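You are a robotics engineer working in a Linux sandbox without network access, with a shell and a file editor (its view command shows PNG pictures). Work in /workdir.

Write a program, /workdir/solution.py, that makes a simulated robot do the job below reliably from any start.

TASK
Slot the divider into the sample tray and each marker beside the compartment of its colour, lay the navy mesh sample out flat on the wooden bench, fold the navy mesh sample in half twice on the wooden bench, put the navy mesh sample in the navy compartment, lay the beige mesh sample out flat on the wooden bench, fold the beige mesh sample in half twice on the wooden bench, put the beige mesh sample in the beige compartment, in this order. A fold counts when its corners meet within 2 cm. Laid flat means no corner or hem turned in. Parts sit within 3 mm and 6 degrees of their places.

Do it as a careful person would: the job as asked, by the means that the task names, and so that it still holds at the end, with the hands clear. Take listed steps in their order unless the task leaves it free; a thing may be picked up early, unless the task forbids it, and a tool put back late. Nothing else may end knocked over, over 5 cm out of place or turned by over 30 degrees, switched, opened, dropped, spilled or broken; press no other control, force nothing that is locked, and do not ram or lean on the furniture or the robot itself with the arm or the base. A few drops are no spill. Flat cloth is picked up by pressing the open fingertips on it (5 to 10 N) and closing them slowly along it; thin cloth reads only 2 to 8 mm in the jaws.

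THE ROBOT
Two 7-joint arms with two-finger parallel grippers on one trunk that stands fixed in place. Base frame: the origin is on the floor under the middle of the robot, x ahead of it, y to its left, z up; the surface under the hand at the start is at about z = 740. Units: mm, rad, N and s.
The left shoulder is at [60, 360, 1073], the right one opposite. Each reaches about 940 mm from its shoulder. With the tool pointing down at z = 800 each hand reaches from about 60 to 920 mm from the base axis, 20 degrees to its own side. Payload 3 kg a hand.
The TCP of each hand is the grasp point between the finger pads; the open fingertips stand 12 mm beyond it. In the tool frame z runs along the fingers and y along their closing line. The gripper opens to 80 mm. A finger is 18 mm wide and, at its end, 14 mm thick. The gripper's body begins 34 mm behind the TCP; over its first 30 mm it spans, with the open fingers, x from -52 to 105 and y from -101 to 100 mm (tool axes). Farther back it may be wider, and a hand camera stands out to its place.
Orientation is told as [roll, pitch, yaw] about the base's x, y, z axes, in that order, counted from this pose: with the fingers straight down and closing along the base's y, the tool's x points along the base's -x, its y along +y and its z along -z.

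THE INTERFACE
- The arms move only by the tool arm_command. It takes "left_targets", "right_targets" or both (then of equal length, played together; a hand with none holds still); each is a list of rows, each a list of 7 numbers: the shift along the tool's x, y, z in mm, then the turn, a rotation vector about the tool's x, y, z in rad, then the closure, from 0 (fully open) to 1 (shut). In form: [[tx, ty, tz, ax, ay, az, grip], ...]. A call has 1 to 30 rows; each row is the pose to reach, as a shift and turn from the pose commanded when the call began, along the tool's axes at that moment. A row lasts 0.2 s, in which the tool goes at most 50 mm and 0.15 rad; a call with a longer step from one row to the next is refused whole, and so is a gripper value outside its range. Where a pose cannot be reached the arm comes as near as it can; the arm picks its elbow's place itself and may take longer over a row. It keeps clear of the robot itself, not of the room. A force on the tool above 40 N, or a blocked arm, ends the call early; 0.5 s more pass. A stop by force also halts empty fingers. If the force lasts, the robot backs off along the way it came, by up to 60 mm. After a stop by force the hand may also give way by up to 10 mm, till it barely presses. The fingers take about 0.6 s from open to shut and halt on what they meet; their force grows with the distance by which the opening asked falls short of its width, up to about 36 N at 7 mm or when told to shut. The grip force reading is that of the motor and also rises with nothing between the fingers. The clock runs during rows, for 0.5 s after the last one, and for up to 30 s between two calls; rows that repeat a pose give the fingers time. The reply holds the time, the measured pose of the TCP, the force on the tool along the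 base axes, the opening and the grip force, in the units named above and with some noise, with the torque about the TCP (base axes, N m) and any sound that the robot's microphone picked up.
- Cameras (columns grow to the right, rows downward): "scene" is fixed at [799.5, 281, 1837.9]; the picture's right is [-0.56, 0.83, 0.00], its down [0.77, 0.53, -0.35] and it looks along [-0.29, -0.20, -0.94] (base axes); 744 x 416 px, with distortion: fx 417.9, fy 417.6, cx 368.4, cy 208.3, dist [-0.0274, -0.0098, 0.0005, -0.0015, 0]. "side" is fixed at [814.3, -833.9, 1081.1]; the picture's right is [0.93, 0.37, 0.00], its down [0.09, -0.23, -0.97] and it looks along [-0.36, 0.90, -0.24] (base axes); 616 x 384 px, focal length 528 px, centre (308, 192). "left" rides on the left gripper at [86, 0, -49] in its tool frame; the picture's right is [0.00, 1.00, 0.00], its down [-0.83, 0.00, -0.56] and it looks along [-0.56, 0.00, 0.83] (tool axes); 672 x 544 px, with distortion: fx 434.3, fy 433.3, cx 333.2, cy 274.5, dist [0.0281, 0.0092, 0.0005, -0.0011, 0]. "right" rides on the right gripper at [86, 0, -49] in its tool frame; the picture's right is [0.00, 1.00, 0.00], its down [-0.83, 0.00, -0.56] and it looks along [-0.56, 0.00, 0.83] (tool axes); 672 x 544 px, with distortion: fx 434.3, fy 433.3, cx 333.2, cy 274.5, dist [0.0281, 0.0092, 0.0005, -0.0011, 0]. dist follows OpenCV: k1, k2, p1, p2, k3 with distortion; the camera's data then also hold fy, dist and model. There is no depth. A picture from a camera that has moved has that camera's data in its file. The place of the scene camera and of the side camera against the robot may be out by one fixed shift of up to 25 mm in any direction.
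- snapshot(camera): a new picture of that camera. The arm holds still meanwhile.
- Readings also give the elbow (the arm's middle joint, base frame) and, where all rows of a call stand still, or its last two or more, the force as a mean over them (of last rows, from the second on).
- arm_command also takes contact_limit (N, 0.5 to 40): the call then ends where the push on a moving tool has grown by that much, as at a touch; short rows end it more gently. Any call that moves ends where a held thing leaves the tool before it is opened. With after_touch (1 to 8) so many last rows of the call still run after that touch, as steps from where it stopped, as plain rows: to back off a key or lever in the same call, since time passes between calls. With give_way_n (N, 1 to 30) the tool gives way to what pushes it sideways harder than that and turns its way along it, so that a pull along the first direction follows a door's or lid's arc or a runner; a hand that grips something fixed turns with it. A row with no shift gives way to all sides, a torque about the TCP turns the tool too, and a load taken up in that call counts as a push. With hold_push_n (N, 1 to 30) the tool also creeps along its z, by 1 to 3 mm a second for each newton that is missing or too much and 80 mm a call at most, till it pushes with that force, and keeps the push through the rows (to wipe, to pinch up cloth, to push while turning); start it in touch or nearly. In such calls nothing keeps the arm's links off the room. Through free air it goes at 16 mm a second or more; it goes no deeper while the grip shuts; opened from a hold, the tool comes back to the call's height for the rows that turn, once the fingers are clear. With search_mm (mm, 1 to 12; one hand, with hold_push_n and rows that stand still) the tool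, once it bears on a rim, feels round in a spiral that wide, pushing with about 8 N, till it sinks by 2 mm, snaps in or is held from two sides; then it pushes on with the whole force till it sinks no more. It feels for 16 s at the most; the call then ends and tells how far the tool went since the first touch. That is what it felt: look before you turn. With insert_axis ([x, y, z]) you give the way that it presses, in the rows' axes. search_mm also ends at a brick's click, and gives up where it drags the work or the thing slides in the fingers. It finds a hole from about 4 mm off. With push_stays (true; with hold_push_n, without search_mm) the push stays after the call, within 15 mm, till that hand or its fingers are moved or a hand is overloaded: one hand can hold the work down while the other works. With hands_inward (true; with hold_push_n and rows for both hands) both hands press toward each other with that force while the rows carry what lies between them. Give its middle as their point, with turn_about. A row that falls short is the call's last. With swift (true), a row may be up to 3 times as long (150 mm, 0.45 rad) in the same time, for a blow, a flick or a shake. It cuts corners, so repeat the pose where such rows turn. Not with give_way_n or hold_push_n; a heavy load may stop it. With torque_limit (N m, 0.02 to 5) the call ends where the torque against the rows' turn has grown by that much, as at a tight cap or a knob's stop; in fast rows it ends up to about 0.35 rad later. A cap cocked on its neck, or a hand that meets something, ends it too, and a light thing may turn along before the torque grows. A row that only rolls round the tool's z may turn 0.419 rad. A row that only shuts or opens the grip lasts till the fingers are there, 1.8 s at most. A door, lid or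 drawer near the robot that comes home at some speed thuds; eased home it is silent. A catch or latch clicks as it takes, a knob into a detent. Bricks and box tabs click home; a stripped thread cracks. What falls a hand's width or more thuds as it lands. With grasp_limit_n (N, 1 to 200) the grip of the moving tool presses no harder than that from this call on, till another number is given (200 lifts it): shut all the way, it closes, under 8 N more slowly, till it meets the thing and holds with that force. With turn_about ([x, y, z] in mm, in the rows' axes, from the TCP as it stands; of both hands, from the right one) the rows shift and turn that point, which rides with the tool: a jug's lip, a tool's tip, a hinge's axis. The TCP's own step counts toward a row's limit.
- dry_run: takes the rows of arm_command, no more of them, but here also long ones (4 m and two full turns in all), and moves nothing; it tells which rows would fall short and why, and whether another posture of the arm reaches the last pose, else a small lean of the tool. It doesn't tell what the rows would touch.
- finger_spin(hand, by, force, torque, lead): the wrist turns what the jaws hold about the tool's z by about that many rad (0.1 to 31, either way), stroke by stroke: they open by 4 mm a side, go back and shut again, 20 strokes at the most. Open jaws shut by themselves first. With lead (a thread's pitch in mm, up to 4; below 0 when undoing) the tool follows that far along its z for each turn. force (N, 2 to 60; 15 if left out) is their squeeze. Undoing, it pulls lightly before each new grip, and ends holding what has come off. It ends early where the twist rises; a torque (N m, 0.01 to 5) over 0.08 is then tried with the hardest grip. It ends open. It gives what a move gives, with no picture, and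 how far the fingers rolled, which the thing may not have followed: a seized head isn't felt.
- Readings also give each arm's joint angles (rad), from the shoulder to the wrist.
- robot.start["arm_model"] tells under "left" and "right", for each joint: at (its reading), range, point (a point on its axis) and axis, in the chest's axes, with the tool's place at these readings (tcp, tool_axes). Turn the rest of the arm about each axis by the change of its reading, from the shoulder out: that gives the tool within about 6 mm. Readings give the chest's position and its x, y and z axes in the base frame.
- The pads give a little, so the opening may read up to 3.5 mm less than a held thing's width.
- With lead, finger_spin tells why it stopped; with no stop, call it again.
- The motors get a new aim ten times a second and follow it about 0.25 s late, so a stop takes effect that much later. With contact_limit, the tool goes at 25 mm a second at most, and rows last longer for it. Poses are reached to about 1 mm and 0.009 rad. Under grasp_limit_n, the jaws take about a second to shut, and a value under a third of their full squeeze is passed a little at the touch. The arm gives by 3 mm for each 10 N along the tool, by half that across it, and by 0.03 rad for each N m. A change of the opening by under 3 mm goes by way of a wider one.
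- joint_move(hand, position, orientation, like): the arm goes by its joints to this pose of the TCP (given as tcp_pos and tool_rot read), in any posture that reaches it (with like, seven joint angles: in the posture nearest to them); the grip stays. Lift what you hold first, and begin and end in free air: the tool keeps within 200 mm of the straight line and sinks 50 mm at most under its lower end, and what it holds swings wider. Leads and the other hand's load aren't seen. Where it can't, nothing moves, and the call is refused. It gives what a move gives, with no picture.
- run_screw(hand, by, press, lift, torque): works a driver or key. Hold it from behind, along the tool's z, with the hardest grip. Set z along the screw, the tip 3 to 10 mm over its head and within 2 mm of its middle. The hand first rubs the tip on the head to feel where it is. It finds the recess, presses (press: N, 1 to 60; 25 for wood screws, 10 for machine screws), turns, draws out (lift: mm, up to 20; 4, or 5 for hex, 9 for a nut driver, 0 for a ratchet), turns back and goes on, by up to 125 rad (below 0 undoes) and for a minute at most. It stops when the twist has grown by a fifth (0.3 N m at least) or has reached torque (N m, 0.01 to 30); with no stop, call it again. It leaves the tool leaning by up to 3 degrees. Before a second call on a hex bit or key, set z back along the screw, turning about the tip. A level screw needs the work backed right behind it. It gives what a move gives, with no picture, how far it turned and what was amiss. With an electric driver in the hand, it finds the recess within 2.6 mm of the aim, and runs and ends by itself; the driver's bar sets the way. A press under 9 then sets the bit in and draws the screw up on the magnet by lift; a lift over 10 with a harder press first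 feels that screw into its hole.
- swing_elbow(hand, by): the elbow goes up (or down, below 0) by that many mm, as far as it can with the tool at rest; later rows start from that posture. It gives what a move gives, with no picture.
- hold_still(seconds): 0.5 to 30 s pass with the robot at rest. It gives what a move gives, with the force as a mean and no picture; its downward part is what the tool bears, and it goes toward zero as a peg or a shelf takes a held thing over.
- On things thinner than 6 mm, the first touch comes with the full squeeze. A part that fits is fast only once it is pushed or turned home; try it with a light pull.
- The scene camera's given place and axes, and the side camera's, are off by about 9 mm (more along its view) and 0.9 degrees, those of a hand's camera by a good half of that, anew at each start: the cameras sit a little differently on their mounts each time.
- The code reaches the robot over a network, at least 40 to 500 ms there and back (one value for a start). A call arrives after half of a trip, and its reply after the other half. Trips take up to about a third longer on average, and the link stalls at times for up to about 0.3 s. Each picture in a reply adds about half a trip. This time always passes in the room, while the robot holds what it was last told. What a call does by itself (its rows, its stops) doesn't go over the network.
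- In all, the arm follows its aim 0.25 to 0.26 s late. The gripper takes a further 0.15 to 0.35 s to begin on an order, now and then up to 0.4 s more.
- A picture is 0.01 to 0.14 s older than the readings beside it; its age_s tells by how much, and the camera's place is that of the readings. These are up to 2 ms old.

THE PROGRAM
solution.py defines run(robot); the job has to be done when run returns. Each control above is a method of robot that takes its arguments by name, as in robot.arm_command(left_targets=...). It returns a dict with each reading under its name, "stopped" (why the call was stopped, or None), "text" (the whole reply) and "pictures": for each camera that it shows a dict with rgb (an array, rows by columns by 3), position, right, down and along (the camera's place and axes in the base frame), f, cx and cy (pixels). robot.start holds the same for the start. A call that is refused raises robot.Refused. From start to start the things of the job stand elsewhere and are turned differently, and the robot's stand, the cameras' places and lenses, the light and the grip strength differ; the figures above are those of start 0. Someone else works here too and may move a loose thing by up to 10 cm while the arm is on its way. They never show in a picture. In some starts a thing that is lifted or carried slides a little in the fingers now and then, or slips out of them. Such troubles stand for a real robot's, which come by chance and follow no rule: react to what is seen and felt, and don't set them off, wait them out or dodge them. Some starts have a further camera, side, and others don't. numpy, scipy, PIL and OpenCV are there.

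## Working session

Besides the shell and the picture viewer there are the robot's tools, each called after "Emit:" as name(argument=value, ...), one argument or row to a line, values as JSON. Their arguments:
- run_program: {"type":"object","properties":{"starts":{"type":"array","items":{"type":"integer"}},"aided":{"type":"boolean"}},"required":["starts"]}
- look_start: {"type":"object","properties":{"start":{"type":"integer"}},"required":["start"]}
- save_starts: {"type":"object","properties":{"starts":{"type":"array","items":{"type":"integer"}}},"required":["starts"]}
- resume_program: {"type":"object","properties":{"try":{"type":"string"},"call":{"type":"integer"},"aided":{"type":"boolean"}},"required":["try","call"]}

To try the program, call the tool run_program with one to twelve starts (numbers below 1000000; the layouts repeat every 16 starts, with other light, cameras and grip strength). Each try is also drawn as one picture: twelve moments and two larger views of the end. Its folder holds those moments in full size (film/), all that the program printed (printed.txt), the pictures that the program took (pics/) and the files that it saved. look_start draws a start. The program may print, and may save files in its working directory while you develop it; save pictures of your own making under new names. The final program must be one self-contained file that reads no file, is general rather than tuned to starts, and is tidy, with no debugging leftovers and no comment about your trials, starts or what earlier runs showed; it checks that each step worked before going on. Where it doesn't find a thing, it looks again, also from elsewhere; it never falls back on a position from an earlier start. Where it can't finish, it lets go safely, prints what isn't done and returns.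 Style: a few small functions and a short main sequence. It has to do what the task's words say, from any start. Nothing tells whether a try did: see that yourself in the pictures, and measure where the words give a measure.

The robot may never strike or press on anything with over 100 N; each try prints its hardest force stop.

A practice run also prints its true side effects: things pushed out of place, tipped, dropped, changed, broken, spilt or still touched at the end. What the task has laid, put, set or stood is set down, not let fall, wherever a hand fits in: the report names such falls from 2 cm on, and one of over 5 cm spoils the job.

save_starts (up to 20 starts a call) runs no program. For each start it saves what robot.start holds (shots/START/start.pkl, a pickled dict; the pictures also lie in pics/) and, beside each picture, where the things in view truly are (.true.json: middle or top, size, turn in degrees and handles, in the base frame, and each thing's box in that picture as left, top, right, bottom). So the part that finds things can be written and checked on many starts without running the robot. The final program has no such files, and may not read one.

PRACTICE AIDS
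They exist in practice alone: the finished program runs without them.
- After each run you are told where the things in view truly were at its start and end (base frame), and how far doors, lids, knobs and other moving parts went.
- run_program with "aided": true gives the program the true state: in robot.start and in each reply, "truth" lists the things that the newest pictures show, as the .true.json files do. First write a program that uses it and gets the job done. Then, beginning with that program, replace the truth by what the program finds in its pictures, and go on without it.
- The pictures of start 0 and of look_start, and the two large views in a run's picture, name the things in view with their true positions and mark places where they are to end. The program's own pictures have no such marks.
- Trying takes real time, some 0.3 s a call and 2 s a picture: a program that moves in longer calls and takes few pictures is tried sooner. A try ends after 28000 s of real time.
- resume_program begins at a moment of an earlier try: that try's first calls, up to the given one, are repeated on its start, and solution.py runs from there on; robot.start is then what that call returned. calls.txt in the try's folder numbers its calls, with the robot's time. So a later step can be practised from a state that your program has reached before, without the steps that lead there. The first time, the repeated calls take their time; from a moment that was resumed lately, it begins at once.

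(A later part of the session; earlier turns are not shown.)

```bash
cd /workdir; wc -l lib/*.py; cat mk.sh; cat exp/f1.py
```

```text
   85 lib/00_head.py
  159 lib/10_arms.py
   96 lib/20_view.py
  105 lib/30_rigid.py
   34 lib/35_tray.py
  110 lib/36_parts.py
   79 lib/40_grasp.py
  258 lib/50_cell.py
  182 lib/60_cloth.py
  441 lib/70_fold.py
   54 lib/dev.py
 1603 total
#!/bin/bash
cd /workdir; cat lib/00_head.py lib/dev.py $(ls lib/[1-8]*.py) $1 > solution.py; python3 -c "import ast;ast.parse(open('solution.py').read())"
def run(robot):
    global LIMIT; LIMIT = 3300
    robot = Spy(robot); c = Cell(robot); n = startno() % 16
    try:
        c.survey_tray(); c.survey_left(); c.slot('divider',['navy','beige']); c.slot('navy',['beige']); c.slot('beige',[]); log('rigid done', time.time()-robot.t0)
        f = Folder(c)
        for k, colour in enumerate(('navy','beige')):
            P.update(sweep2=(n + k) % 3 > 0, stow=('corner', 75, 'corner', 50)[(n + 2 * (n // 4) + k) % 4]); log('P', P['sweep2'], P['stow'])
            for _ in range(3):
                below = f.fold_first(colour, f.lay_flat(colour))
                if below is None: log('FAIL1'); continue
                along = unit(below[0] - below[1]); across = np.cross(along, UP)
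                (left, e1), (right, e2) = [f.square_up(colour, p, np.array([across, -sg * along]), 2) for p, sg in zip(below, (1, -1))]
                log('STRIP', e1, e2, time.time()-robot.t0)
                if max(e1, e2) > 20: continue
                if not f.fold_second(colour, left, right): log('FAIL2'); continue
                f.see(colour, 300, 14)
                legs = np.array([across, along]); corner, e = f.square_up(colour, right, legs, 4); log('STACK', e, time.time()-robot.t0)
                if e > 140: continue
                got = f.stow(colour, corner, legs)
                if got is None: log('FAIL3'); continue
                f.see(colour, 300, 20); f.offset(colour, *got, 5.7); oblique(f, colour, got[0]); log('STOWED', time.time()-robot.t0)
                break
    except Trouble as e: log('TROUBLE', e)
```

```bash
cd /workdir; cat lib/00_head.py lib/dev.py lib/10_arms.py lib/20_view.py
```

```text
"""Fits out the sample tray, then lays out, folds and stows the two mesh samples.

Units are mm, rad and N, all in the robot's base frame.
"""
from functools import cached_property
from typing import NamedTuple

import cv2
import numpy as np
from scipy import ndimage
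from scipy.optimize import least_squares
from scipy.spatial.transform import Rotation

HANDS = ("left", "right")
SIDE = {"left": 1, "right": -1}
OTHER = {"left": "right", "right": "left"}
UP = np.array([0.0, 0.0, 1.0])
BENCH = 740.0
TIP = 12.0                              # the fingertips stand this far beyond the TCP
LENS = np.array([86.0, 0.0, -49.0])     # a hand's camera in its tool frame
LENS_PITCH = 0.594                      # the camera looks this far ahead of the fingers


class Trouble(Exception):
    """A step cannot be done."""


# ---------------------------------------------------------------- geometry

def vec(*values):
    return np.array(values, float)


def at(point, z):
    return vec(point[0], point[1], z)


def heading(angle):
    return vec(np.cos(angle), np.sin(angle), 0)


def bearing(direction):
    return np.arctan2(direction[1], direction[0])


def span(a, b=(0, 0)):
    """Distance in the plane of the bench."""
    return np.hypot(a[0] - b[0], a[1] - b[1])


def wrap(angle, period=2 * np.pi, middle=0.0):
    return (angle - middle + period / 2) % period - period / 2 + middle


def spin(rotation_vector):
    return cv2.Rodrigues(np.array(rotation_vector, float))[0]


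def turn_of(matrix):
    return Rotation.from_matrix(matrix).as_rotvec()


def yawed(angles):
    return Rotation.from_rotvec(np.multiply.outer(angles, UP)).as_matrix()


def lattice(*ranges):
    return np.stack(np.meshgrid(*ranges, indexing="ij"), -1).reshape(-1, len(ranges))


def grid(centre, reach, step):
    steps = np.arange(-reach, reach + step / 2, step)
    return centre + lattice(steps, steps, [0])


def combine(centres, axes):
    """Every centre with every set of axes."""
    return np.repeat(centres, len(axes), 0), np.tile(axes, (len(centres), 1, 1))


def tool(yaw=0.0, pitch=0.0, roll=0.0):
    """Axes of a hand; with no pitch and roll its fingers point straight down."""
    return Rotation.from_euler("xyz", [roll, pitch, yaw]).as_matrix() * [-1, 1, -1]


import os, time, pickle
def log(*a):
    with open('log.txt','a') as f: print(*[np.round(x,2).tolist() if isinstance(x,np.ndarray) else round(float(x),3) if isinstance(x,(float,np.floating)) else x for x in a], file=f)
def startno(): return int(os.getcwd().split('start')[-1].split('_')[0])
def runno(): return int(os.path.basename(os.getcwd()).split('_')[0])
TRUTH = {}; LIMIT = 900
class Spy:
    def __init__(s, robot):
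        s.r = robot; s.start = robot.start; s.Refused = robot.Refused; s.n = 0; s.note(robot.start); s.t0 = time.time()
    def note(s, rep):
        for t in (rep.get('truth') or []):
            if isinstance(t, dict): TRUTH[t['name']] = t
    def __getattr__(s, name):
        def call(**kw):
            if time.time()-s.t0 > LIMIT: raise SystemExit('dev time limit')
            t = time.time(); rep = getattr(s.r, name)(**kw); s.note(rep); s.n += 1
            if name == 'snapshot':
                log('  #%d snap %s' % (s.n, kw['camera']))
                if rep.get('truth'): pickle.dump(dict(TRUTH), open('truth_%03d.pkl' % s.n, 'wb'))
            elif 'time' in rep:
                hs = [h for h in HANDS if h+'_targets' in kw or kw.get('hand') == h]
                log('  #%d %s %.0fs t=%.0f' % (s.n, name[:5], time.time()-t, rep['time']), (rep['stopped'] or '')[:160], *['%s %s f%s w%s' % (h[0], rep[h+'_tcp_pos'], rep[h+'_contact_force'], rep[h+'_grip_width']) for h in hs], *([l for l in rep['text'].split('\n') if 'first touch' in l or 'sound' in l or 'hear' in l]))
            return rep
        return call

NM={'divider':'tray divider','navy':'navy marker','beige':'beige marker'}
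def truth(n, pose):
    t = TRUTH.get(NM[n])
    return ('err', pose[0]-t['centre'], t['tilt']) if t else ()
def keep(name, v):
    pickle.dump(dict(rgb=v.rgb.astype(np.uint8), place=v.place, frame=v.frame, inner=v.inner, lens=v.lens.copy()), open(name+'.pkl','wb'))

NSHOW=[0]
def show(m, colour):
    t=m.tone; im=np.clip((280*np.exp(t)-12)/(1+np.exp(t)),0,255); im=np.clip((im-im[m.seen].mean())*1.3+140,0,255).astype(np.uint8); im[~m.seen]//=3
    Q=lambda p:(int(round(p[1]-m.origin[1])),int(round(p[0]-m.origin[0])))
    if m.area:
        for p in m.outline[::3]: im[Q(p)[::-1]]=(255,0,0)
    for c in m.corners:
        for l in c.legs: cv2.line(im,Q(c.point),Q(c.point+l*c.clear),(0,255,0),1)
        cv2.putText(im,str(int(c.clear)),Q(c.point+c.legs.sum(0)*25),0,0.6,(255,255,0),2)
    NSHOW[0]+=1; [keep('s%02d_%d'%(NSHOW[0],k),v) for k,v in enumerate(m.views)]; cv2.imwrite('s%02d.jpg'%NSHOW[0], im[...,::-1])
    if m.area and len(im)>300: b=m.box(); log('see s%02d'%NSHOW[0], colour, int(m.area), m.whole, b[0][:2].round(), round(b[3]), round(b[4]), round(np.degrees(bearing(b[1])),1), [int(c.clear) for c in m.corners], 'FLAT'*bool(m.is_flat()))
def inspect(f, colour, tag, box, z):
    a=f.arms; middle,along,across,length,width=box; hand='left' if middle[1]>-30 else 'right'; a.park(OTHER[hand])
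    for k,v in enumerate(a.scan(hand, middle, 330 if length>300 else 250, 0.1)): keep(f'{colour}_{tag}_{k}', v)
    c=middle+along*length/2-across*width/2
    v=a.look(hand, at(c,z)+[10,-10,0], 190, 0.8, -0.8)
    if v: keep(f'{colour}_{tag}_corner', v)
NOB=[0]
def oblique(f, colour, c):
    hand='left' if c[1]>f.side-60 else 'right'
    v=f.arms.look(hand, at(c,752)+[10,-10,0], 190, 0.8, -0.8); NOB[0]+=1
    if v: keep('ob%02d'%NOB[0], v); log('oblique', NOB[0])
# ---------------------------------------------------------------- arms

class Arms:
    """Moves the hands to poses in the base frame and keeps the newest readings."""

    def __init__(self, robot):
        self.robot = robot
        self.now = robot.start
        self.chest = np.array(robot.start["chest position"])
        self.model = robot.start["arm_model"]
        self.gap = {hand: min(80.0, robot.start[hand + "_grip_width"]) for hand in HANDS}
        self.lens = {hand: np.zeros(6) for hand in HANDS}
        self.parking = {hand: vec(400, 690 * SIDE[hand], BENCH + 380) for hand in HANDS}

    def pos(self, hand):
        return np.array(self.now[hand + "_tcp_pos"])

    def axes(self, hand):
        roll, pitch, yaw = self.now[hand + "_tool_rot"]
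        return tool(yaw, pitch, roll)

    def width(self, hand):
        return self.now[hand + "_grip_width"]

    def weight(self, hand):
        self.now = self.robot.hold_still(seconds=1.0)
        return -self.now.get(hand + "_mean force", self.now[hand + "_contact_force"])[2]

    def shoulder(self, hand):
        return self.chest + self.model[hand]["point"][1]

    def forward(self, hand, joints, links=7):
        """The pose of the hand at these joint angles; with fewer links, the place of the joint after them."""
        model = self.model[hand]
        pos, axes = np.array([*model["point"], model["tcp"]][links]), np.array(model["tool_axes"]).T
        for i in reversed(range(links)):
            turn = spin(np.multiply(model["axis"][i], joints[i] - model["at"][i]))
            pos, axes = turn @ (pos - model["point"][i]) + model["point"][i], turn @ axes
        return pos + self.chest, axes

    def posture(self, hand, pos, axes):
        """Elbow-up joint angles for a pose, well inside their ranges and with the elbow clear of the trunk, or None."""
        low, high = np.array(self.model[hand]["range"]).T + [[0.12], [-0.12]]
        low[3] = 0.6
        swing = -SIDE[hand] * bearing(pos - self.shoulder(hand))
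        roll = wrap(SIDE[hand] * (bearing(axes[:, 1]) - np.pi / 2) + swing, middle=(low[6] + high[6]) / 2)
        joints = easy = np.clip([swing, 0.3, 0, 1.9, 0, 1.0, roll], low + 0.01, high - 0.01)

        def misfit(joints, stiffness):
            p, a = self.forward(hand, joints)
            return np.r_[p - pos, 200 * cv2.Rodrigues(a @ axes.T)[0].ravel(), (joints - easy) * [1, .1, 1.5, .1, 1, .1, .1] * stiffness]

        for stiffness in (30, 1):
            fit = least_squares(misfit, joints, bounds=(low, high), max_nfev=20, ftol=1e-3, args=[stiffness])
            joints = fit.x
        return joints if np.linalg.norm(fit.fun[:6]) < 2 and span(self.forward(hand, joints, 3)[0]) > 185 else None

    def reaches(self, hand, pos, axes):
        return self.posture(hand, pos, axes) is not None

    def glide(self, ways, step=35, rows=1, **options):
        """Takes each hand through its list of (position, axes, gap); what is None or left out stays."""
        poses = {hand: [(self.pos(hand), self.axes(hand), self.gap[hand])] for hand in ways}
        for leg in zip(*ways.values()):
            starts = [poses[hand][-1] for hand in ways]
            ends = [[old if new is None else new for old, new in zip(start, (*goal, None, None))]
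                    for start, goal in zip(starts, leg)]
            turns = [turn_of(a[1].T @ b[1]) for a, b in zip(starts, ends)]
            count = int(np.ceil(max(rows, *[np.linalg.norm(turn) / 0.14 for turn in turns],
                                    *[np.linalg.norm(b[0] - a[0]) / step for a, b in zip(starts, ends)])))
            for hand, a, b, turn in zip(ways, starts, ends, turns):
                poses[hand] += [(a[0] + (b[0] - a[0]) * u, a[1] @ spin(turn * u), a[2] + (b[2] - a[2]) * u)
                                for u in np.arange(1, count + 1) / count]
        for first in range(0, len(poses[hand]) - 1, 30):
            targets = {}
            for hand, path in poses.items():
                origin, frame, _ = path[first]
                targets[hand + "_targets"] = [
                    [*(frame.T @ (p - origin)).tolist(), *turn_of(frame.T @ a).tolist(), float(np.clip(1 - gap / 80, 0, 1))]
                    for p, a, gap in path[first + 1:first + 31]]
                self.gap[hand] = path[first:first + 31][-1][2]
            self.now = self.robot.arm_command(**targets, **options)
            if self.now["stopped"]:
                return False
        return True

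    def move(self, hand, pos=None, axes=None, gap=None, **options):
        return self.glide({hand: [(pos, axes, gap)]}, **options)

    def shift(self, hand, by, **options):
        return self.move(hand, self.pos(hand) + by, **options)

    def settle(self, hand, pos, axes):
        """Moves to a pose, and again while it is off by over a millimetre."""
        for _ in range(3):
            if not self.move(hand, pos, axes, step=20, rows=3) or np.linalg.norm(pos - self.pos(hand)) < 1:
                break

    def touch(self, hand, pos, axes=None, limit=4):
        """Moves gently toward a pose; tells whether it met something on the way."""
        return not self.move(hand, pos, axes, step=5, contact_limit=limit)

    def carry(self, hand, pos, axes):
        """Goes straight to a pose; the hand turns the way round that its wrist allows."""
        start, joints = self.pos(hand), np.array(self.now[hand + "_joint angles"])
        change = self.posture(hand, pos, axes)
        if change is None:
            return False
        way = [(start + (pos - start) * u, self.forward(hand, joints + (change - joints) * u)[1]) for u in (1 / 3, 2 / 3)]
        return self.glide({hand: way + [(pos, axes)]}, step=30) and np.linalg.norm(pos - self.pos(hand)) < 15

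    def travel(self, hand, pos, axes):
        """Goes through free air to a pose, and arrives with the elbow up."""
        joints = self.posture(hand, pos, axes)
        if joints is None:
            return False
        if self.pos(hand)[2] < BENCH + 170:
            self.move(hand, at(self.pos(hand), BENCH + 180))
        above = at(pos, max(pos[2], BENCH + 180))
        angles = Rotation.from_matrix(axes * [-1, 1, -1]).as_euler("xyz")
        try:
            self.now = self.robot.joint_move(hand=hand, position=above.tolist(), orientation=angles.tolist(),
                                             like=joints.tolist())
        except self.robot.Refused as why:
            log('refused', why)
            return False
        if above[2] > pos[2]:
            self.move(hand, pos, axes)
        return np.linalg.norm(pos - self.pos(hand)) < 15

    def park(self, hand):
        if np.linalg.norm(self.pos(hand) - self.parking[hand]) > 30:
            self.travel(hand, self.parking[hand], tool(0.3 * SIDE[hand]))

    def photo(self, hand):
        return View(self.robot.snapshot(camera=hand)["pictures"][hand], self.lens[hand])

    def look(self, hand, spot, distance, tilt=0.2, yaw=0.0):
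        """A picture of a spot; the view slants more and more till the arm can take it."""
        for slant in np.arange(tilt, 1.0, 0.1):
            axes = tool(yaw, LENS_PITCH - slant - 0.13)
            camera = spot + distance * (UP * np.cos(slant) - heading(yaw) * np.sin(slant))
            if self.travel(hand, camera - axes @ LENS, axes):
                self.now = self.robot.hold_still(seconds=0.5)
                return self.photo(hand)
        return None

    def scan(self, hand, spot, distance, tilt=0.12, yaw=0.0):
        """Three pictures of a spot from places close together, for heights; none if the arm can't take them."""
        views = [self.look(hand, spot, distance, tilt, yaw)]
        if not views[0]:
            return []
        start = self.pos(hand)
        for step in ([-0.06, -0.03, 0], [-0.05, 0.17, 0]):
            self.glide({hand: [(start + yawed(yaw) @ step * distance,), (None,)]}, rows=2)
            views.append(self.photo(hand))
        return views


# ---------------------------------------------------------------- pictures

def blur(image, sigma):
    return cv2.GaussianBlur(image, (0, 0), sigma)


def sample(image, pixels):
    """The image's values at any array of pixel positions."""
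    flat = pixels.reshape(-1, 2).astype(np.float32)
    padded = np.resize(flat, (len(flat) // 1024 + 1, 1024, 2))
    values = cv2.remap(image, padded, None, cv2.INTER_LINEAR, borderMode=cv2.BORDER_REPLICATE)
    return values.reshape(-1, *image.shape[2:])[:len(flat)].reshape(pixels.shape[:-1] + image.shape[2:])


class View:
    """A hand's picture with its camera; lens is the camera's turn and shift on its mount."""

    def __init__(self, picture, lens):
        self.lens = lens
        self.place = np.array(picture["position"], float)
        self.frame = np.array([picture["right"], picture["down"], picture["along"]], float).T
        self.inner = np.array([[picture["f"], 0, picture["cx"]],
                               [0, picture.get("fy", picture["f"]), picture["cy"]], [0, 0, 1]])
        rgb = np.asarray(picture["rgb"], np.float32)
        source, _ = cv2.initUndistortRectifyMap(self.inner, np.array(picture.get("dist", [0] * 5), float), None,
                                                self.inner, rgb.shape[1::-1], cv2.CV_32FC2)
        self.rgb = np.clip(cv2.remap(rgb, source, None, cv2.INTER_CUBIC, borderMode=cv2.BORDER_REPLICATE), 0, 255)

    def camera(self):
        """The camera's place, and the matrix that turns a line of sight into a pixel."""
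        return self.place + self.frame @ self.lens[3:], self.inner @ (self.frame @ spin(self.lens[:3])).T

    def pixels(self, points):
        place, matrix = self.camera()
        image = (points - place) @ matrix.T
        return image[..., :2] / np.maximum(image[..., 2:], 1)

    def on_plane(self, pixels, z):
        place, matrix = self.camera()
        rays = np.insert(np.reshape(pixels, (-1, 2)), 2, 1, axis=1) @ np.linalg.inv(matrix).T
        return place + rays * ((z - place[2]) / np.minimum(rays[:, 2:], -1e-3))

    def shows(self, pixels):
        """Which pixels lie in the picture and above the fingers."""
        u, v = pixels[..., 0], pixels[..., 1]
        return (u > 3) & (u < self.rgb.shape[1] - 4) & (v > 3) & (v < self.inner[1, 2] + 0.29 * self.inner[1, 1])

    @cached_property
    def tone(self):
        """Log colours, so that shade and a colour cast only add."""
        return np.log(blur(self.rgb, 0.7) + 12)

    @cached_property
    def grain(self):
        """The direction of edges at a fine and a coarse scale, as vectors of the doubled angle."""
        gx, gy = (cv2.Sobel(self.tone, -1, *order, scale=1 / 8) for order in ((1, 0), (0, 1)))
        xx, xy, yy = (gx * gx).sum(2), (gx * gy).sum(2), (gy * gy).sum(2)
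        field = np.dstack([xx - yy, 2 * xy]) / (xx + yy + 0.012 ** 2 + 4 * np.median(xx + yy))[..., None]
        return blur(field, 0.8), blur(field, 3)

    @cached_property
    def detail(self):
        """The fine pattern alone, brought to one contrast wherever there is any."""
        grey = self.tone.mean(2)
        grey = grey - blur(grey, 3)
        power = blur(grey ** 2, 6)
        return grey / np.sqrt(power + 3 * np.percentile(power[:400], 10) + 1e-6)

    @cached_property
    def blue(self):
        """How much bluer than the bench each pixel is."""
        blueness = self.tone[..., 2] - self.tone[..., 0]
        return blueness - np.percentile(blueness[:400], 30)

    @cached_property
    def light(self):
        """How much brighter than the bench each pixel is."""
        return self.tone[..., 1] - np.percentile(self.tone[:400, :, 1], 60)

    @cached_property
    def brown(self):
        """From 0 to 1: how surely each pixel is dark brown, and not shade."""
        return np.clip(-2 * (self.light + self.blue) - 1, 0, 1)

    def room_at(self, spots):
        """How far each of these spots of the bench is from the nearest thing on it, or from what is out of sight."""
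        slope = np.hypot(*(np.linalg.norm(cv2.Sobel(self.tone, -1, *order, scale=1 / 8), axis=2) for order in ((1, 0), (0, 1))))
        taken = (blur(slope, 1) > 0.035 + 2 * np.median(slope)) | (self.blue > 0.5)
        corner = spots.min(0) - [200, 200, 0]
        ground = lattice(*(np.arange(corner[k], spots[:, k].max() + 200, 2) for k in (0, 1)), [BENCH])
        pixels = self.pixels(ground)
        free = self.shows(pixels) & (sample(taken.astype(np.float32), pixels) < 0.5)
        room = 2 * ndimage.distance_transform_edt(free.reshape(len(np.unique(ground[:, 0])), -1))
        return room[tuple(((spots - corner)[:, :2] / 2).astype(int).T)]
```

```bash
cd /workdir; cat lib/30_rigid.py lib/35_tray.py lib/36_parts.py lib/40_grasp.py
```

```text
# ---------------------------------------------------------------- finding rigid things

class Shape:
    """Points along a thing's edges: each with its edge's direction and the normals of its two faces."""

    def __init__(self, edges, spacing, least=0.4):
        rows = []
        for a, b, first, second in edges:
            length = np.linalg.norm(b - a)
            count = max(2, round(length / spacing))
            rows += [(a + (b - a) * (i + 0.5) / count, (b - a) / length, first, second) for i in range(count)]
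        self.points, self.along, *self.faces = np.moveaxis(np.array(rows, np.float32), 1, 0)
        self.least = least * len(rows)

    def project(self, view, centres, axes):
        """For many poses: the points' pixels, their edges' normals in the picture, and which of them show."""
        place, matrix = view.camera()
        turn = np.moveaxis(matrix @ axes, 1, 0).astype(np.float32)
        u, v, w = turn @ self.points.T + (matrix @ (centres - place).T).astype(np.float32)[..., None]
        du, dv, dw = turn @ self.along.T
        w = np.maximum(w, 1)
        u, v = u / w, v / w
        nx, ny = dv - v * dw, u * dw - du
        length = np.sqrt(nx * nx + ny * ny) + 1e-6
        sight = np.einsum("ni,nij->nj", place - centres, axes).astype(np.float32)
        facing = np.maximum(*(sight @ face.T - (self.points * face).sum(1) for face in self.faces))
        pixels = np.stack([u, v], -1)
        return pixels, nx / length, ny / length, (facing > 0.05 * w) & view.shows(pixels)

    def score(self, views, centres, axes, scale=0):
        """How well the edges lie on edges of the pictures at each pose, from about 0 to 1."""
        centres, axes, total, count = centres.reshape(-1, 3), axes.reshape(-1, 3, 3), 0, 0
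        for view in views:
            pixels, nx, ny, seen = self.project(view, centres, axes)
            grain = sample(view.grain[scale], pixels)
            total = total + (seen * (grain[..., 0] * (nx * nx - ny * ny) + grain[..., 1] * 2 * nx * ny)).sum(1)
            count = count + seen.sum(1)
        return np.squeeze(total / np.maximum(count, self.least))

    def hunt(self, views, centres, axes, spread, rounds=7):
        """The best pose near the given ones, by random steps that shrink; spread is three shifts and three turns."""
        random = np.random.default_rng(0)
        for k in range(rounds):
            scores = self.score(views, centres, axes, int(k < rounds / 2))
            best = np.argsort(-scores)[:24]
            if k == rounds - 1:
                return centres[best[0]], axes[best[0]]
            parents = np.tile(best, 20)
            steps = random.normal(size=(len(parents), 6)) * spread * 0.62 ** k
            steps[:len(best)] = 0
            centres, axes = centres[parents] + steps[:, :3], Rotation.from_rotvec(steps[:, 3:]).as_matrix() @ axes[parents]

    def match(self, view, centre, axes, reach, signed):
        """The picture's edge nearest to each visible point: indices, pixels, normals and weights."""
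        pixels, nx, ny, seen = (value[0] for value in self.project(view, centre[None], axes[None]))
        pixels, normals, steps = pixels[seen], np.c_[nx, ny][seen], np.arange(-reach - 1, reach + 1.1, 0.5)
        line = pixels[:, None] + steps[:, None] * normals[:, None]
        profile = sum(sample(view.rgb, line + k * normals[:, None, ::-1] * [1, -1]) for k in (-2, -1, 0, 1, 2)) / 5
        slope = ndimage.gaussian_filter1d(profile, 1.4, axis=1, order=1)
        slope = np.maximum(slope[..., :2].sum(-1), 0) if signed else np.linalg.norm(slope, axis=-1)
        rank = slope * np.exp(-(steps / reach) ** 2)
        rank[:, 1:-1] *= (slope[:, 1:-1] >= slope[:, 2:]) & (slope[:, 1:-1] >= slope[:, :-2])
        best = rank[:, 1:-1].argmax(1) + 1
        before, peak, after = (slope[np.arange(len(best)), best + k] for k in (-1, 0, 1))
        offset = steps[best] + 0.25 * np.clip((after - before) / (2 * peak - before - after + 1e-6), -2, 2)
        weight = peak / (peak + 0.04 * view.rgb.mean()) * (rank[:, 1:-1].max(1, initial=0) > 0)
        return np.flatnonzero(seen), pixels + offset[:, None] * normals, normals, weight

    def fit(self, views, centre, axes, free, lenses=(), signed=False, seeds=None):
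        """Refines the free ones of a pose's three shifts and three turns, and the given lenses with it."""
        def apply(x):
            change = np.zeros(6)
            change[list(free)] = x[:len(free)]
            for i, lens in enumerate(lenses):
                lens[:] = x[len(free) + 1 + 6 * i:][:6] * [.01, .01, .01, 1, 1, 1]
            return centre + change[:3], spin(change[3:] * 0.01) @ axes

        def misfit(x):
            c, a = apply(x)
            gaps = [weight * (((view.pixels(self.points[i] @ a.T + c) - found) * normals).sum(1) + x[len(free)] * signed)
                    for view, (i, found, normals, weight) in zip(views, matches)]
            return np.r_[np.concatenate(gaps), 0.02 * x[:len(free)], 0.3 * x[len(free):]]

        x = np.r_[np.zeros(len(free) + 1), np.ravel([lens / [.01, .01, .01, 1, 1, 1] for lens in lenses])]
        for reach in (4, 3, 2, 2):
            matches = [self.match(view, *pose, reach, signed) for view, pose in zip(views, seeds or [apply(x)] * len(views))]
            x = least_squares(misfit, x, loss="cauchy", f_scale=5 if seeds else reach / 8, max_nfev=15).x
            seeds = None
        self.res = misfit(x); self.x = x; self.matches = matches
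        return apply(x)


def frame_edges(x, y, z, length, width, bright_inside):
    """A level rectangle's edges, run so that their normals in a picture point to the bright side."""
    ring = [vec(x + i * length / 2, y + j * width / 2, z) for i, j in ((-1, -1), (1, -1), (1, 1), (-1, 1))]
    ring = ring if bright_inside else ring[::-1]
    return [(ring[i - 1], ring[i], UP, UP) for i in range(4)]


def box_edges(size):
    half, unit = np.diag(size) / 2, np.eye(3)
    return [(a * half[i - 1] + b * half[i - 2] - half[i], a * half[i - 1] + b * half[i - 2] + half[i],
             a * unit[i - 1], b * unit[i - 2]) for i in range(3) for a in (-1, 1) for b in (-1, 1)]


# ---------------------------------------------------------------- the tray

SLOT = {"navy": vec(-100, -120, 16), "beige": vec(100, -120, 16), "divider": vec(0, 31, 6)}
COMPARTMENT = {"navy": vec(-100, 31, 6), "beige": vec(100, 31, 6)}
TRAY_HEIGHT = 30.0
TRAY_RIM = (frame_edges(0, 0, TRAY_HEIGHT, 410, 310, True) + frame_edges(0, 31, TRAY_HEIGHT, 394, 232, False))
TRAY = Shape(TRAY_RIM + [edge for colour in COMPARTMENT for edge in
                         frame_edges(*COMPARTMENT[colour], 40, 120, colour == "beige")
                         + frame_edges(*SLOT[colour][:2], TRAY_HEIGHT, 14.6, 50.6, False)], 6, least=0.08)


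def tray_in(view):
    """The tray's pose from one picture, going by its navy label, or None."""
    count, labels, stats, _ = cv2.connectedComponentsWithStats((view.blue > 0.6).astype(np.uint8))
    found = []
    for label in np.flatnonzero(stats[1:, 4] > 200) + 1:
        spots = view.on_plane(np.argwhere(labels == label)[:, ::-1], BENCH + 6)[:, :2]
        middle, size, degrees = cv2.minAreaRect(spots.astype(np.float32))
        if 90 < max(size) < 150 and 25 < min(size) < 60:
            axes = yawed(np.radians(degrees) + (size[0] > size[1]) * np.pi / 2 + vec(0, np.pi))
            pose = TRAY.hunt([view], at(middle, BENCH + 6) - axes @ COMPARTMENT["navy"], axes, [6, 6, 5, .01, .01, .03])
            found.append((TRAY.score([view], *pose), pose))
    score, pose = max(found, key=lambda item: item[0], default=(0, None))
    log('tray_in', score)
    return pose if score > 0.2 else None


def tray_near(view, centre, axes, reach):
    """The tray's pose from one picture, if it is within reach of a given pose, or None."""
    centres, turns = combine(grid(centre, reach, min(8, reach / 2)), yawed(np.arange(-reach, reach + 1, 8) / 200) @ axes)
    best = np.argsort(-Shape(TRAY_RIM, 20).score([view], centres, turns, 1))[:300]
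    pose = TRAY.hunt([view], centres[best], turns[best], [3, 3, 0, 0, 0, 0.015])
    log('tray_near', TRAY.score([view], *pose), pose[0] - centre)
    return TRAY.fit([view], *pose, [0, 1, 5], signed=True) if TRAY.score([view], *pose) > 0.5 else None
# ---------------------------------------------------------------- the divider and the markers

NAME = {"divider": "divider", "navy": "navy marker", "beige": "beige marker"}
SIZE = {"divider": vec(231, 8, 36), "navy": vec(50, 14, 42), "beige": vec(50, 14, 42)}
STANCES = (np.eye(3), spin([np.pi / 2, 0, 0]), spin([0, np.pi / 2, 0]))


class Box(Shape):
    """A box's shape; it scores low on edges that run on beyond its corners, and a brown one on other colours."""

    def __init__(self, size, spacing, brown=False):
        edges = box_edges(size)
        self.skin = brown and Shape([(size * [-0.48, y, z], size * [0.48, y, z], *[vec(0, 2 * y, 0)] * 2)
                                     for y in (-0.5, 0.5) for z in (-0.44, -0.25, 0.25, 0.44)], 2 * spacing)
        super().__init__(edges, spacing)
        self.beyond = Shape([(end + way * 5, end + way * 17, *faces) for a, b, *faces in edges
                             for end, way in ((a, (a - b) / np.linalg.norm(a - b)), (b, (b - a) / np.linalg.norm(a - b)))
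                             if np.linalg.norm(a - b) > 20], 12)

    def score(self, views, centre, axes, scale=0):
        score = super().score(views, centre, axes, scale) - 0.6 * np.maximum(self.beyond.score(views, centre, axes, scale), 0)
        for view in views if self.skin else ():
            pixels, _, _, seen = self.skin.project(view, centre.reshape(-1, 3), axes.reshape(-1, 3, 3))
            score = score + 0.5 / len(views) * np.squeeze((seen * (sample(view.brown, pixels) - 0.7)).mean(1) * 2)
        return score


BOX = {name: Box(size, size[0] / 12, name == "divider") for name, size in SIZE.items()}


def face_colour(views, name, centre, axes):
    """Blueness and brightness, against the bench, of the faces that a box at this pose would show."""
    blues, lights = [], []
    skin = lattice(*[np.linspace(-1, 1, 6)] * 3)
    skin = skin[(abs(skin) == 1).sum(1) == 1]
    points, normals = centre + (skin * SIZE[name] / 2) @ axes.T, np.fix(skin) @ axes.T
    for view in views:
        pixels, sight = view.pixels(points), view.place - points
        pixels = pixels[view.shows(pixels) & ((sight * normals).sum(1) > 0.3 * np.linalg.norm(sight, axis=1))]
        blues += list(sample(view.blue, pixels))
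        lights += list(sample(view.light, pixels))
    return (np.median(blues), np.median(lights)) if blues else (np.nan, np.nan)


def has_colour(views, name, centre, axes):
    blue, light = face_colour(views, name, centre, axes)
    return {"navy": blue > 0.45, "beige": blue < 0.35 and light > -0.5, "divider": blue < 0.45 and light < -0.3}[name]


def lettering(views, centre, axes):
    """How much rougher a marker's faces are near its top, where the name stands, than lower down."""
    x, z = np.meshgrid(np.arange(-18, 19, 3), [15.5, 13, 10.5, 0, -5, -10, -15])
    total, weights = 0, 0.3
    for view in views:
        sight = (view.place - centre) @ axes
        pixels = view.pixels(centre + np.stack([x, 0 * x + 7 * np.sign(sight[1]), z], -1) @ axes.T)
        rough = abs(np.diff(sample(view.light, pixels))).mean(1)
        weight = view.shows(pixels).all() * (sight[1] / np.linalg.norm(sight)) ** 2 * 4
        total, weights = total + weight * (rough[:3].mean() - 2 * rough[3:].mean()), weights + weight
    return np.clip(2 * total / weights, -0.25, 0.25)


def rate(views, name, centre, axes):
    """How surely the part is at a pose, and the pose with the part's top as its z."""
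    flips = [axes, axes * [1, -1, -1]]
    marks = [0.01 * flip[2, 2] + (name != "divider") * lettering(views, centre, flip) for flip in flips]
    score = (BOX[name].score(views, centre, axes) + max(marks)) * has_colour(views, name, centre, axes)
    return score, (centre, flips[np.argmax(marks)])


def search_part(views, name, spot, reach, level=5):
    """The pose of a part that rests within reach of a spot, about that high above the bench, or None."""
    size, marker = SIZE[name], name != "divider"
    spots, busy = grid(at(spot, BENCH + level + 15), reach, 6), 0
    for view in views:
        pixels = view.pixels(spots)
        cue = blur(np.linalg.norm(view.grain[0], axis=2), 9) if marker else -blur(view.light, 3) / 4
        busy = busy + view.shows(pixels) * (sample(cue, pixels) > 0.1)
    spots = spots[busy >= 2]
    if len(spots) < 2:
        return None
    rough, turns, found = Box(size, size[0] / 4), yawed(np.arange(0, np.pi, 12 / size[0])), []
    tilts = [spin([x, y * 40 / size[0], 0]) for x, y in ((0, 0), (0.3, 0), (-0.3, 0), (0, 0.35), (0, -0.35))]
    for stance, tries in zip(STANCES, (8, 3, 3) if marker else (2, 2)):
        centres, axes = combine(spots + UP * (abs(stance[2]) @ size / 2 - 15), turns @ stance)
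        scores = np.concatenate([np.ravel(rough.score(views, centres[i:i + 2000], axes[i:i + 2000], 1))
                                 for i in range(0, len(centres), 2000)])
        for _ in range(tries):
            best, yaw = centres[scores.argmax()], bearing(axes[scores.argmax()] @ stance[0])
            scores[np.linalg.norm(centres - best, axis=1) < 0.4 * size[0]] = -9
            near = yawed(yaw + np.arange(-6, 7) * 12 / size[0])
            guesses = combine(grid(best, 12, 4), np.concatenate([near @ tilt @ stance for tilt in tilts]))
            found.append(rate(views, name, *BOX[name].hunt(views, *guesses, [4, 4, 5, *[8 / size[0]] * 3], 8)))
    log(name, sorted([round(float(f[0]), 2) for f in found])[::-1][:4])
    score, pose = max(found, key=lambda item: item[0])
    flat = BOX[name].hunt(views, *combine(grid(pose[0], 4, 2), levelled(pose[1])[None]), [2, 2, 4, 0, 0, 4 / size[0]])
    if BOX[name].score(views, *flat) > BOX[name].score(views, *pose) - (0.03 if marker else 0.12):
        pose = flat
    return refine(views, name, *pose) if score > 0.62 else None


def levelled(axes):
    """The nearest axes of which one is plumb."""
    plumb = axes[:, np.argmax(abs(axes[2]))]
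    return spin(np.cross(plumb * np.sign(plumb[2]), UP) / np.sinc(np.arccos(min(1, abs(plumb[2]))) / np.pi)) @ axes


def refine(views, name, centre, axes):
    """Fits a part's pose to the pictures; a part that rests level stays level."""
    return BOX[name].fit(views, centre, axes, [0, 1, 2, 5] if abs(axes[2]).max() > 0.9999 else range(6))
# ---------------------------------------------------------------- planning grasps

def hand_points(gap):
    """Points on the outside of a hand, in its tool frame."""
    x, side, outer, z = lattice([-9, 0, 9], [-1, 1], [0, 0.5, 1], np.arange(TIP, -35, -7.5)).T
    fingers = np.c_[x, side * (gap / 2 + outer * (14 + 0.6 * (TIP - z))), z]
    return np.r_[fingers, lattice(np.linspace(-52, 105, 12), np.linspace(-100, 100, 14), [-34])]


def clearance(points, boxes):
    """The least distance from the points to boxes given as (centre, axes, size)."""
    return min(np.linalg.norm(np.maximum(abs((points - centre) @ axes) - size / 2, 0), axis=1).min()
               for centre, axes, size in boxes)


def fixed_boxes(tray):
    """The tray's walls and floor, and the bench under it."""
    centre, axes = tray
    blocks = [(0, -120, 15, 410, 70, 30), (0, 151, 15, 410, 8, 30), (-201, 0, 15, 8, 310, 30), (201, 0, 15, 8, 310, 30),
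              (0, 0, 3, 410, 310, 6), (0, 0, -100, 4000, 4000, 200)]
    return [(centre + axes @ block[:3], axes, vec(*block[3:])) for block in blocks]


def seat(tray, name):
    """The pose of a part that sits in its slot."""
    centre, axes = tray
    return centre + axes @ (SLOT[name] + UP * SIZE[name][2] / 2), axes @ yawed(np.pi / 2)


class Grasp(NamedTuple):
    point: np.ndarray       # the TCP in the part's frame
    frame: np.ndarray       # the tool's axes in the part's frame, once the pads hold it
    skew: float             # how far the pads slant against the part before they close
    width: float

    def gap(self):
        return self.width + 16 + 40 * abs(self.skew)

    def hand(self, pose, closed=True):
        """The hand's pose for a pose of the part."""
        slant = spin(self.frame[:, 0] * self.skew * (not closed))
        return pose[0] + pose[1] @ self.point, pose[1] @ slant @ self.frame


def grasps(name, axes):
    """Ways to hold a part as it rests, the plainest first."""
    size, unit, options = SIZE[name], np.eye(3), []
    top = np.argmax(abs(axes[2]))
    up = unit[top] * np.sign(axes[2, top])
    deepest = size[1] - TIP - 2 if top == 1 else 9
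    leans, skews = np.radians([0, -11, 11, -22, 22, -33, 33, -45, 45, -57, 57]), np.radians([0, -5, 5, -10, 10, -15, 15, -20, 20])
    for across in (k for k in range(3) if k != top and size[k] < 60):
        shifts = (0, -13, 13) if name != "divider" else (45, 60, 75, 90) if across == 1 else (65, 85)
        for sign, shift, lean, skew, rise in lattice([-1, 1], shifts, leans, skews, (0, 4)):
            frame = np.c_[np.cross(unit[across] * sign, -up), unit[across] * sign, -up]
            point = up * (size[top] / 2 - deepest + rise) + frame[:, 0] * shift
            cost = abs(lean) + 2.5 * abs(skew) + abs(shift) / 100 + rise / 10
            options.append((cost, Grasp(point, frame @ spin([0, lean, 0]), skew, size[across])))
    return [grasp for _, grasp in sorted(options, key=lambda option: option[0])]


def plan_transfer(arms, options, pose, goals, boxes):
    """One of the grasps, and one of the goals to which the right hand can take the part with it, or None."""
    def room(pos, axes, points):
        far = np.linalg.norm(pos - 207 * axes[:, 2] - arms.shoulder("right")) > 800
        return 0 if far else clearance(pos + points @ axes.T, boxes)

    def reaches(pos, axes):
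        return arms.reaches("right", pos, axes) and arms.reaches("right", pos + UP * 60, axes)

    for margin in (6, 1):
        for grasp in options:
            points, (pos, axes) = hand_points(grasp.gap()), grasp.hand(pose, closed=False)
            if room(pos, axes, points) > 1 and room(pos + UP * 6, axes, points) > margin:
                free = [goal for goal in goals if room(*grasp.hand(goal), points) > 1]
                goal = free and reaches(pos, axes) and next((goal for goal in free if reaches(*grasp.hand(goal))), None)
                if goal:
                    return grasp, goal
    return None
```

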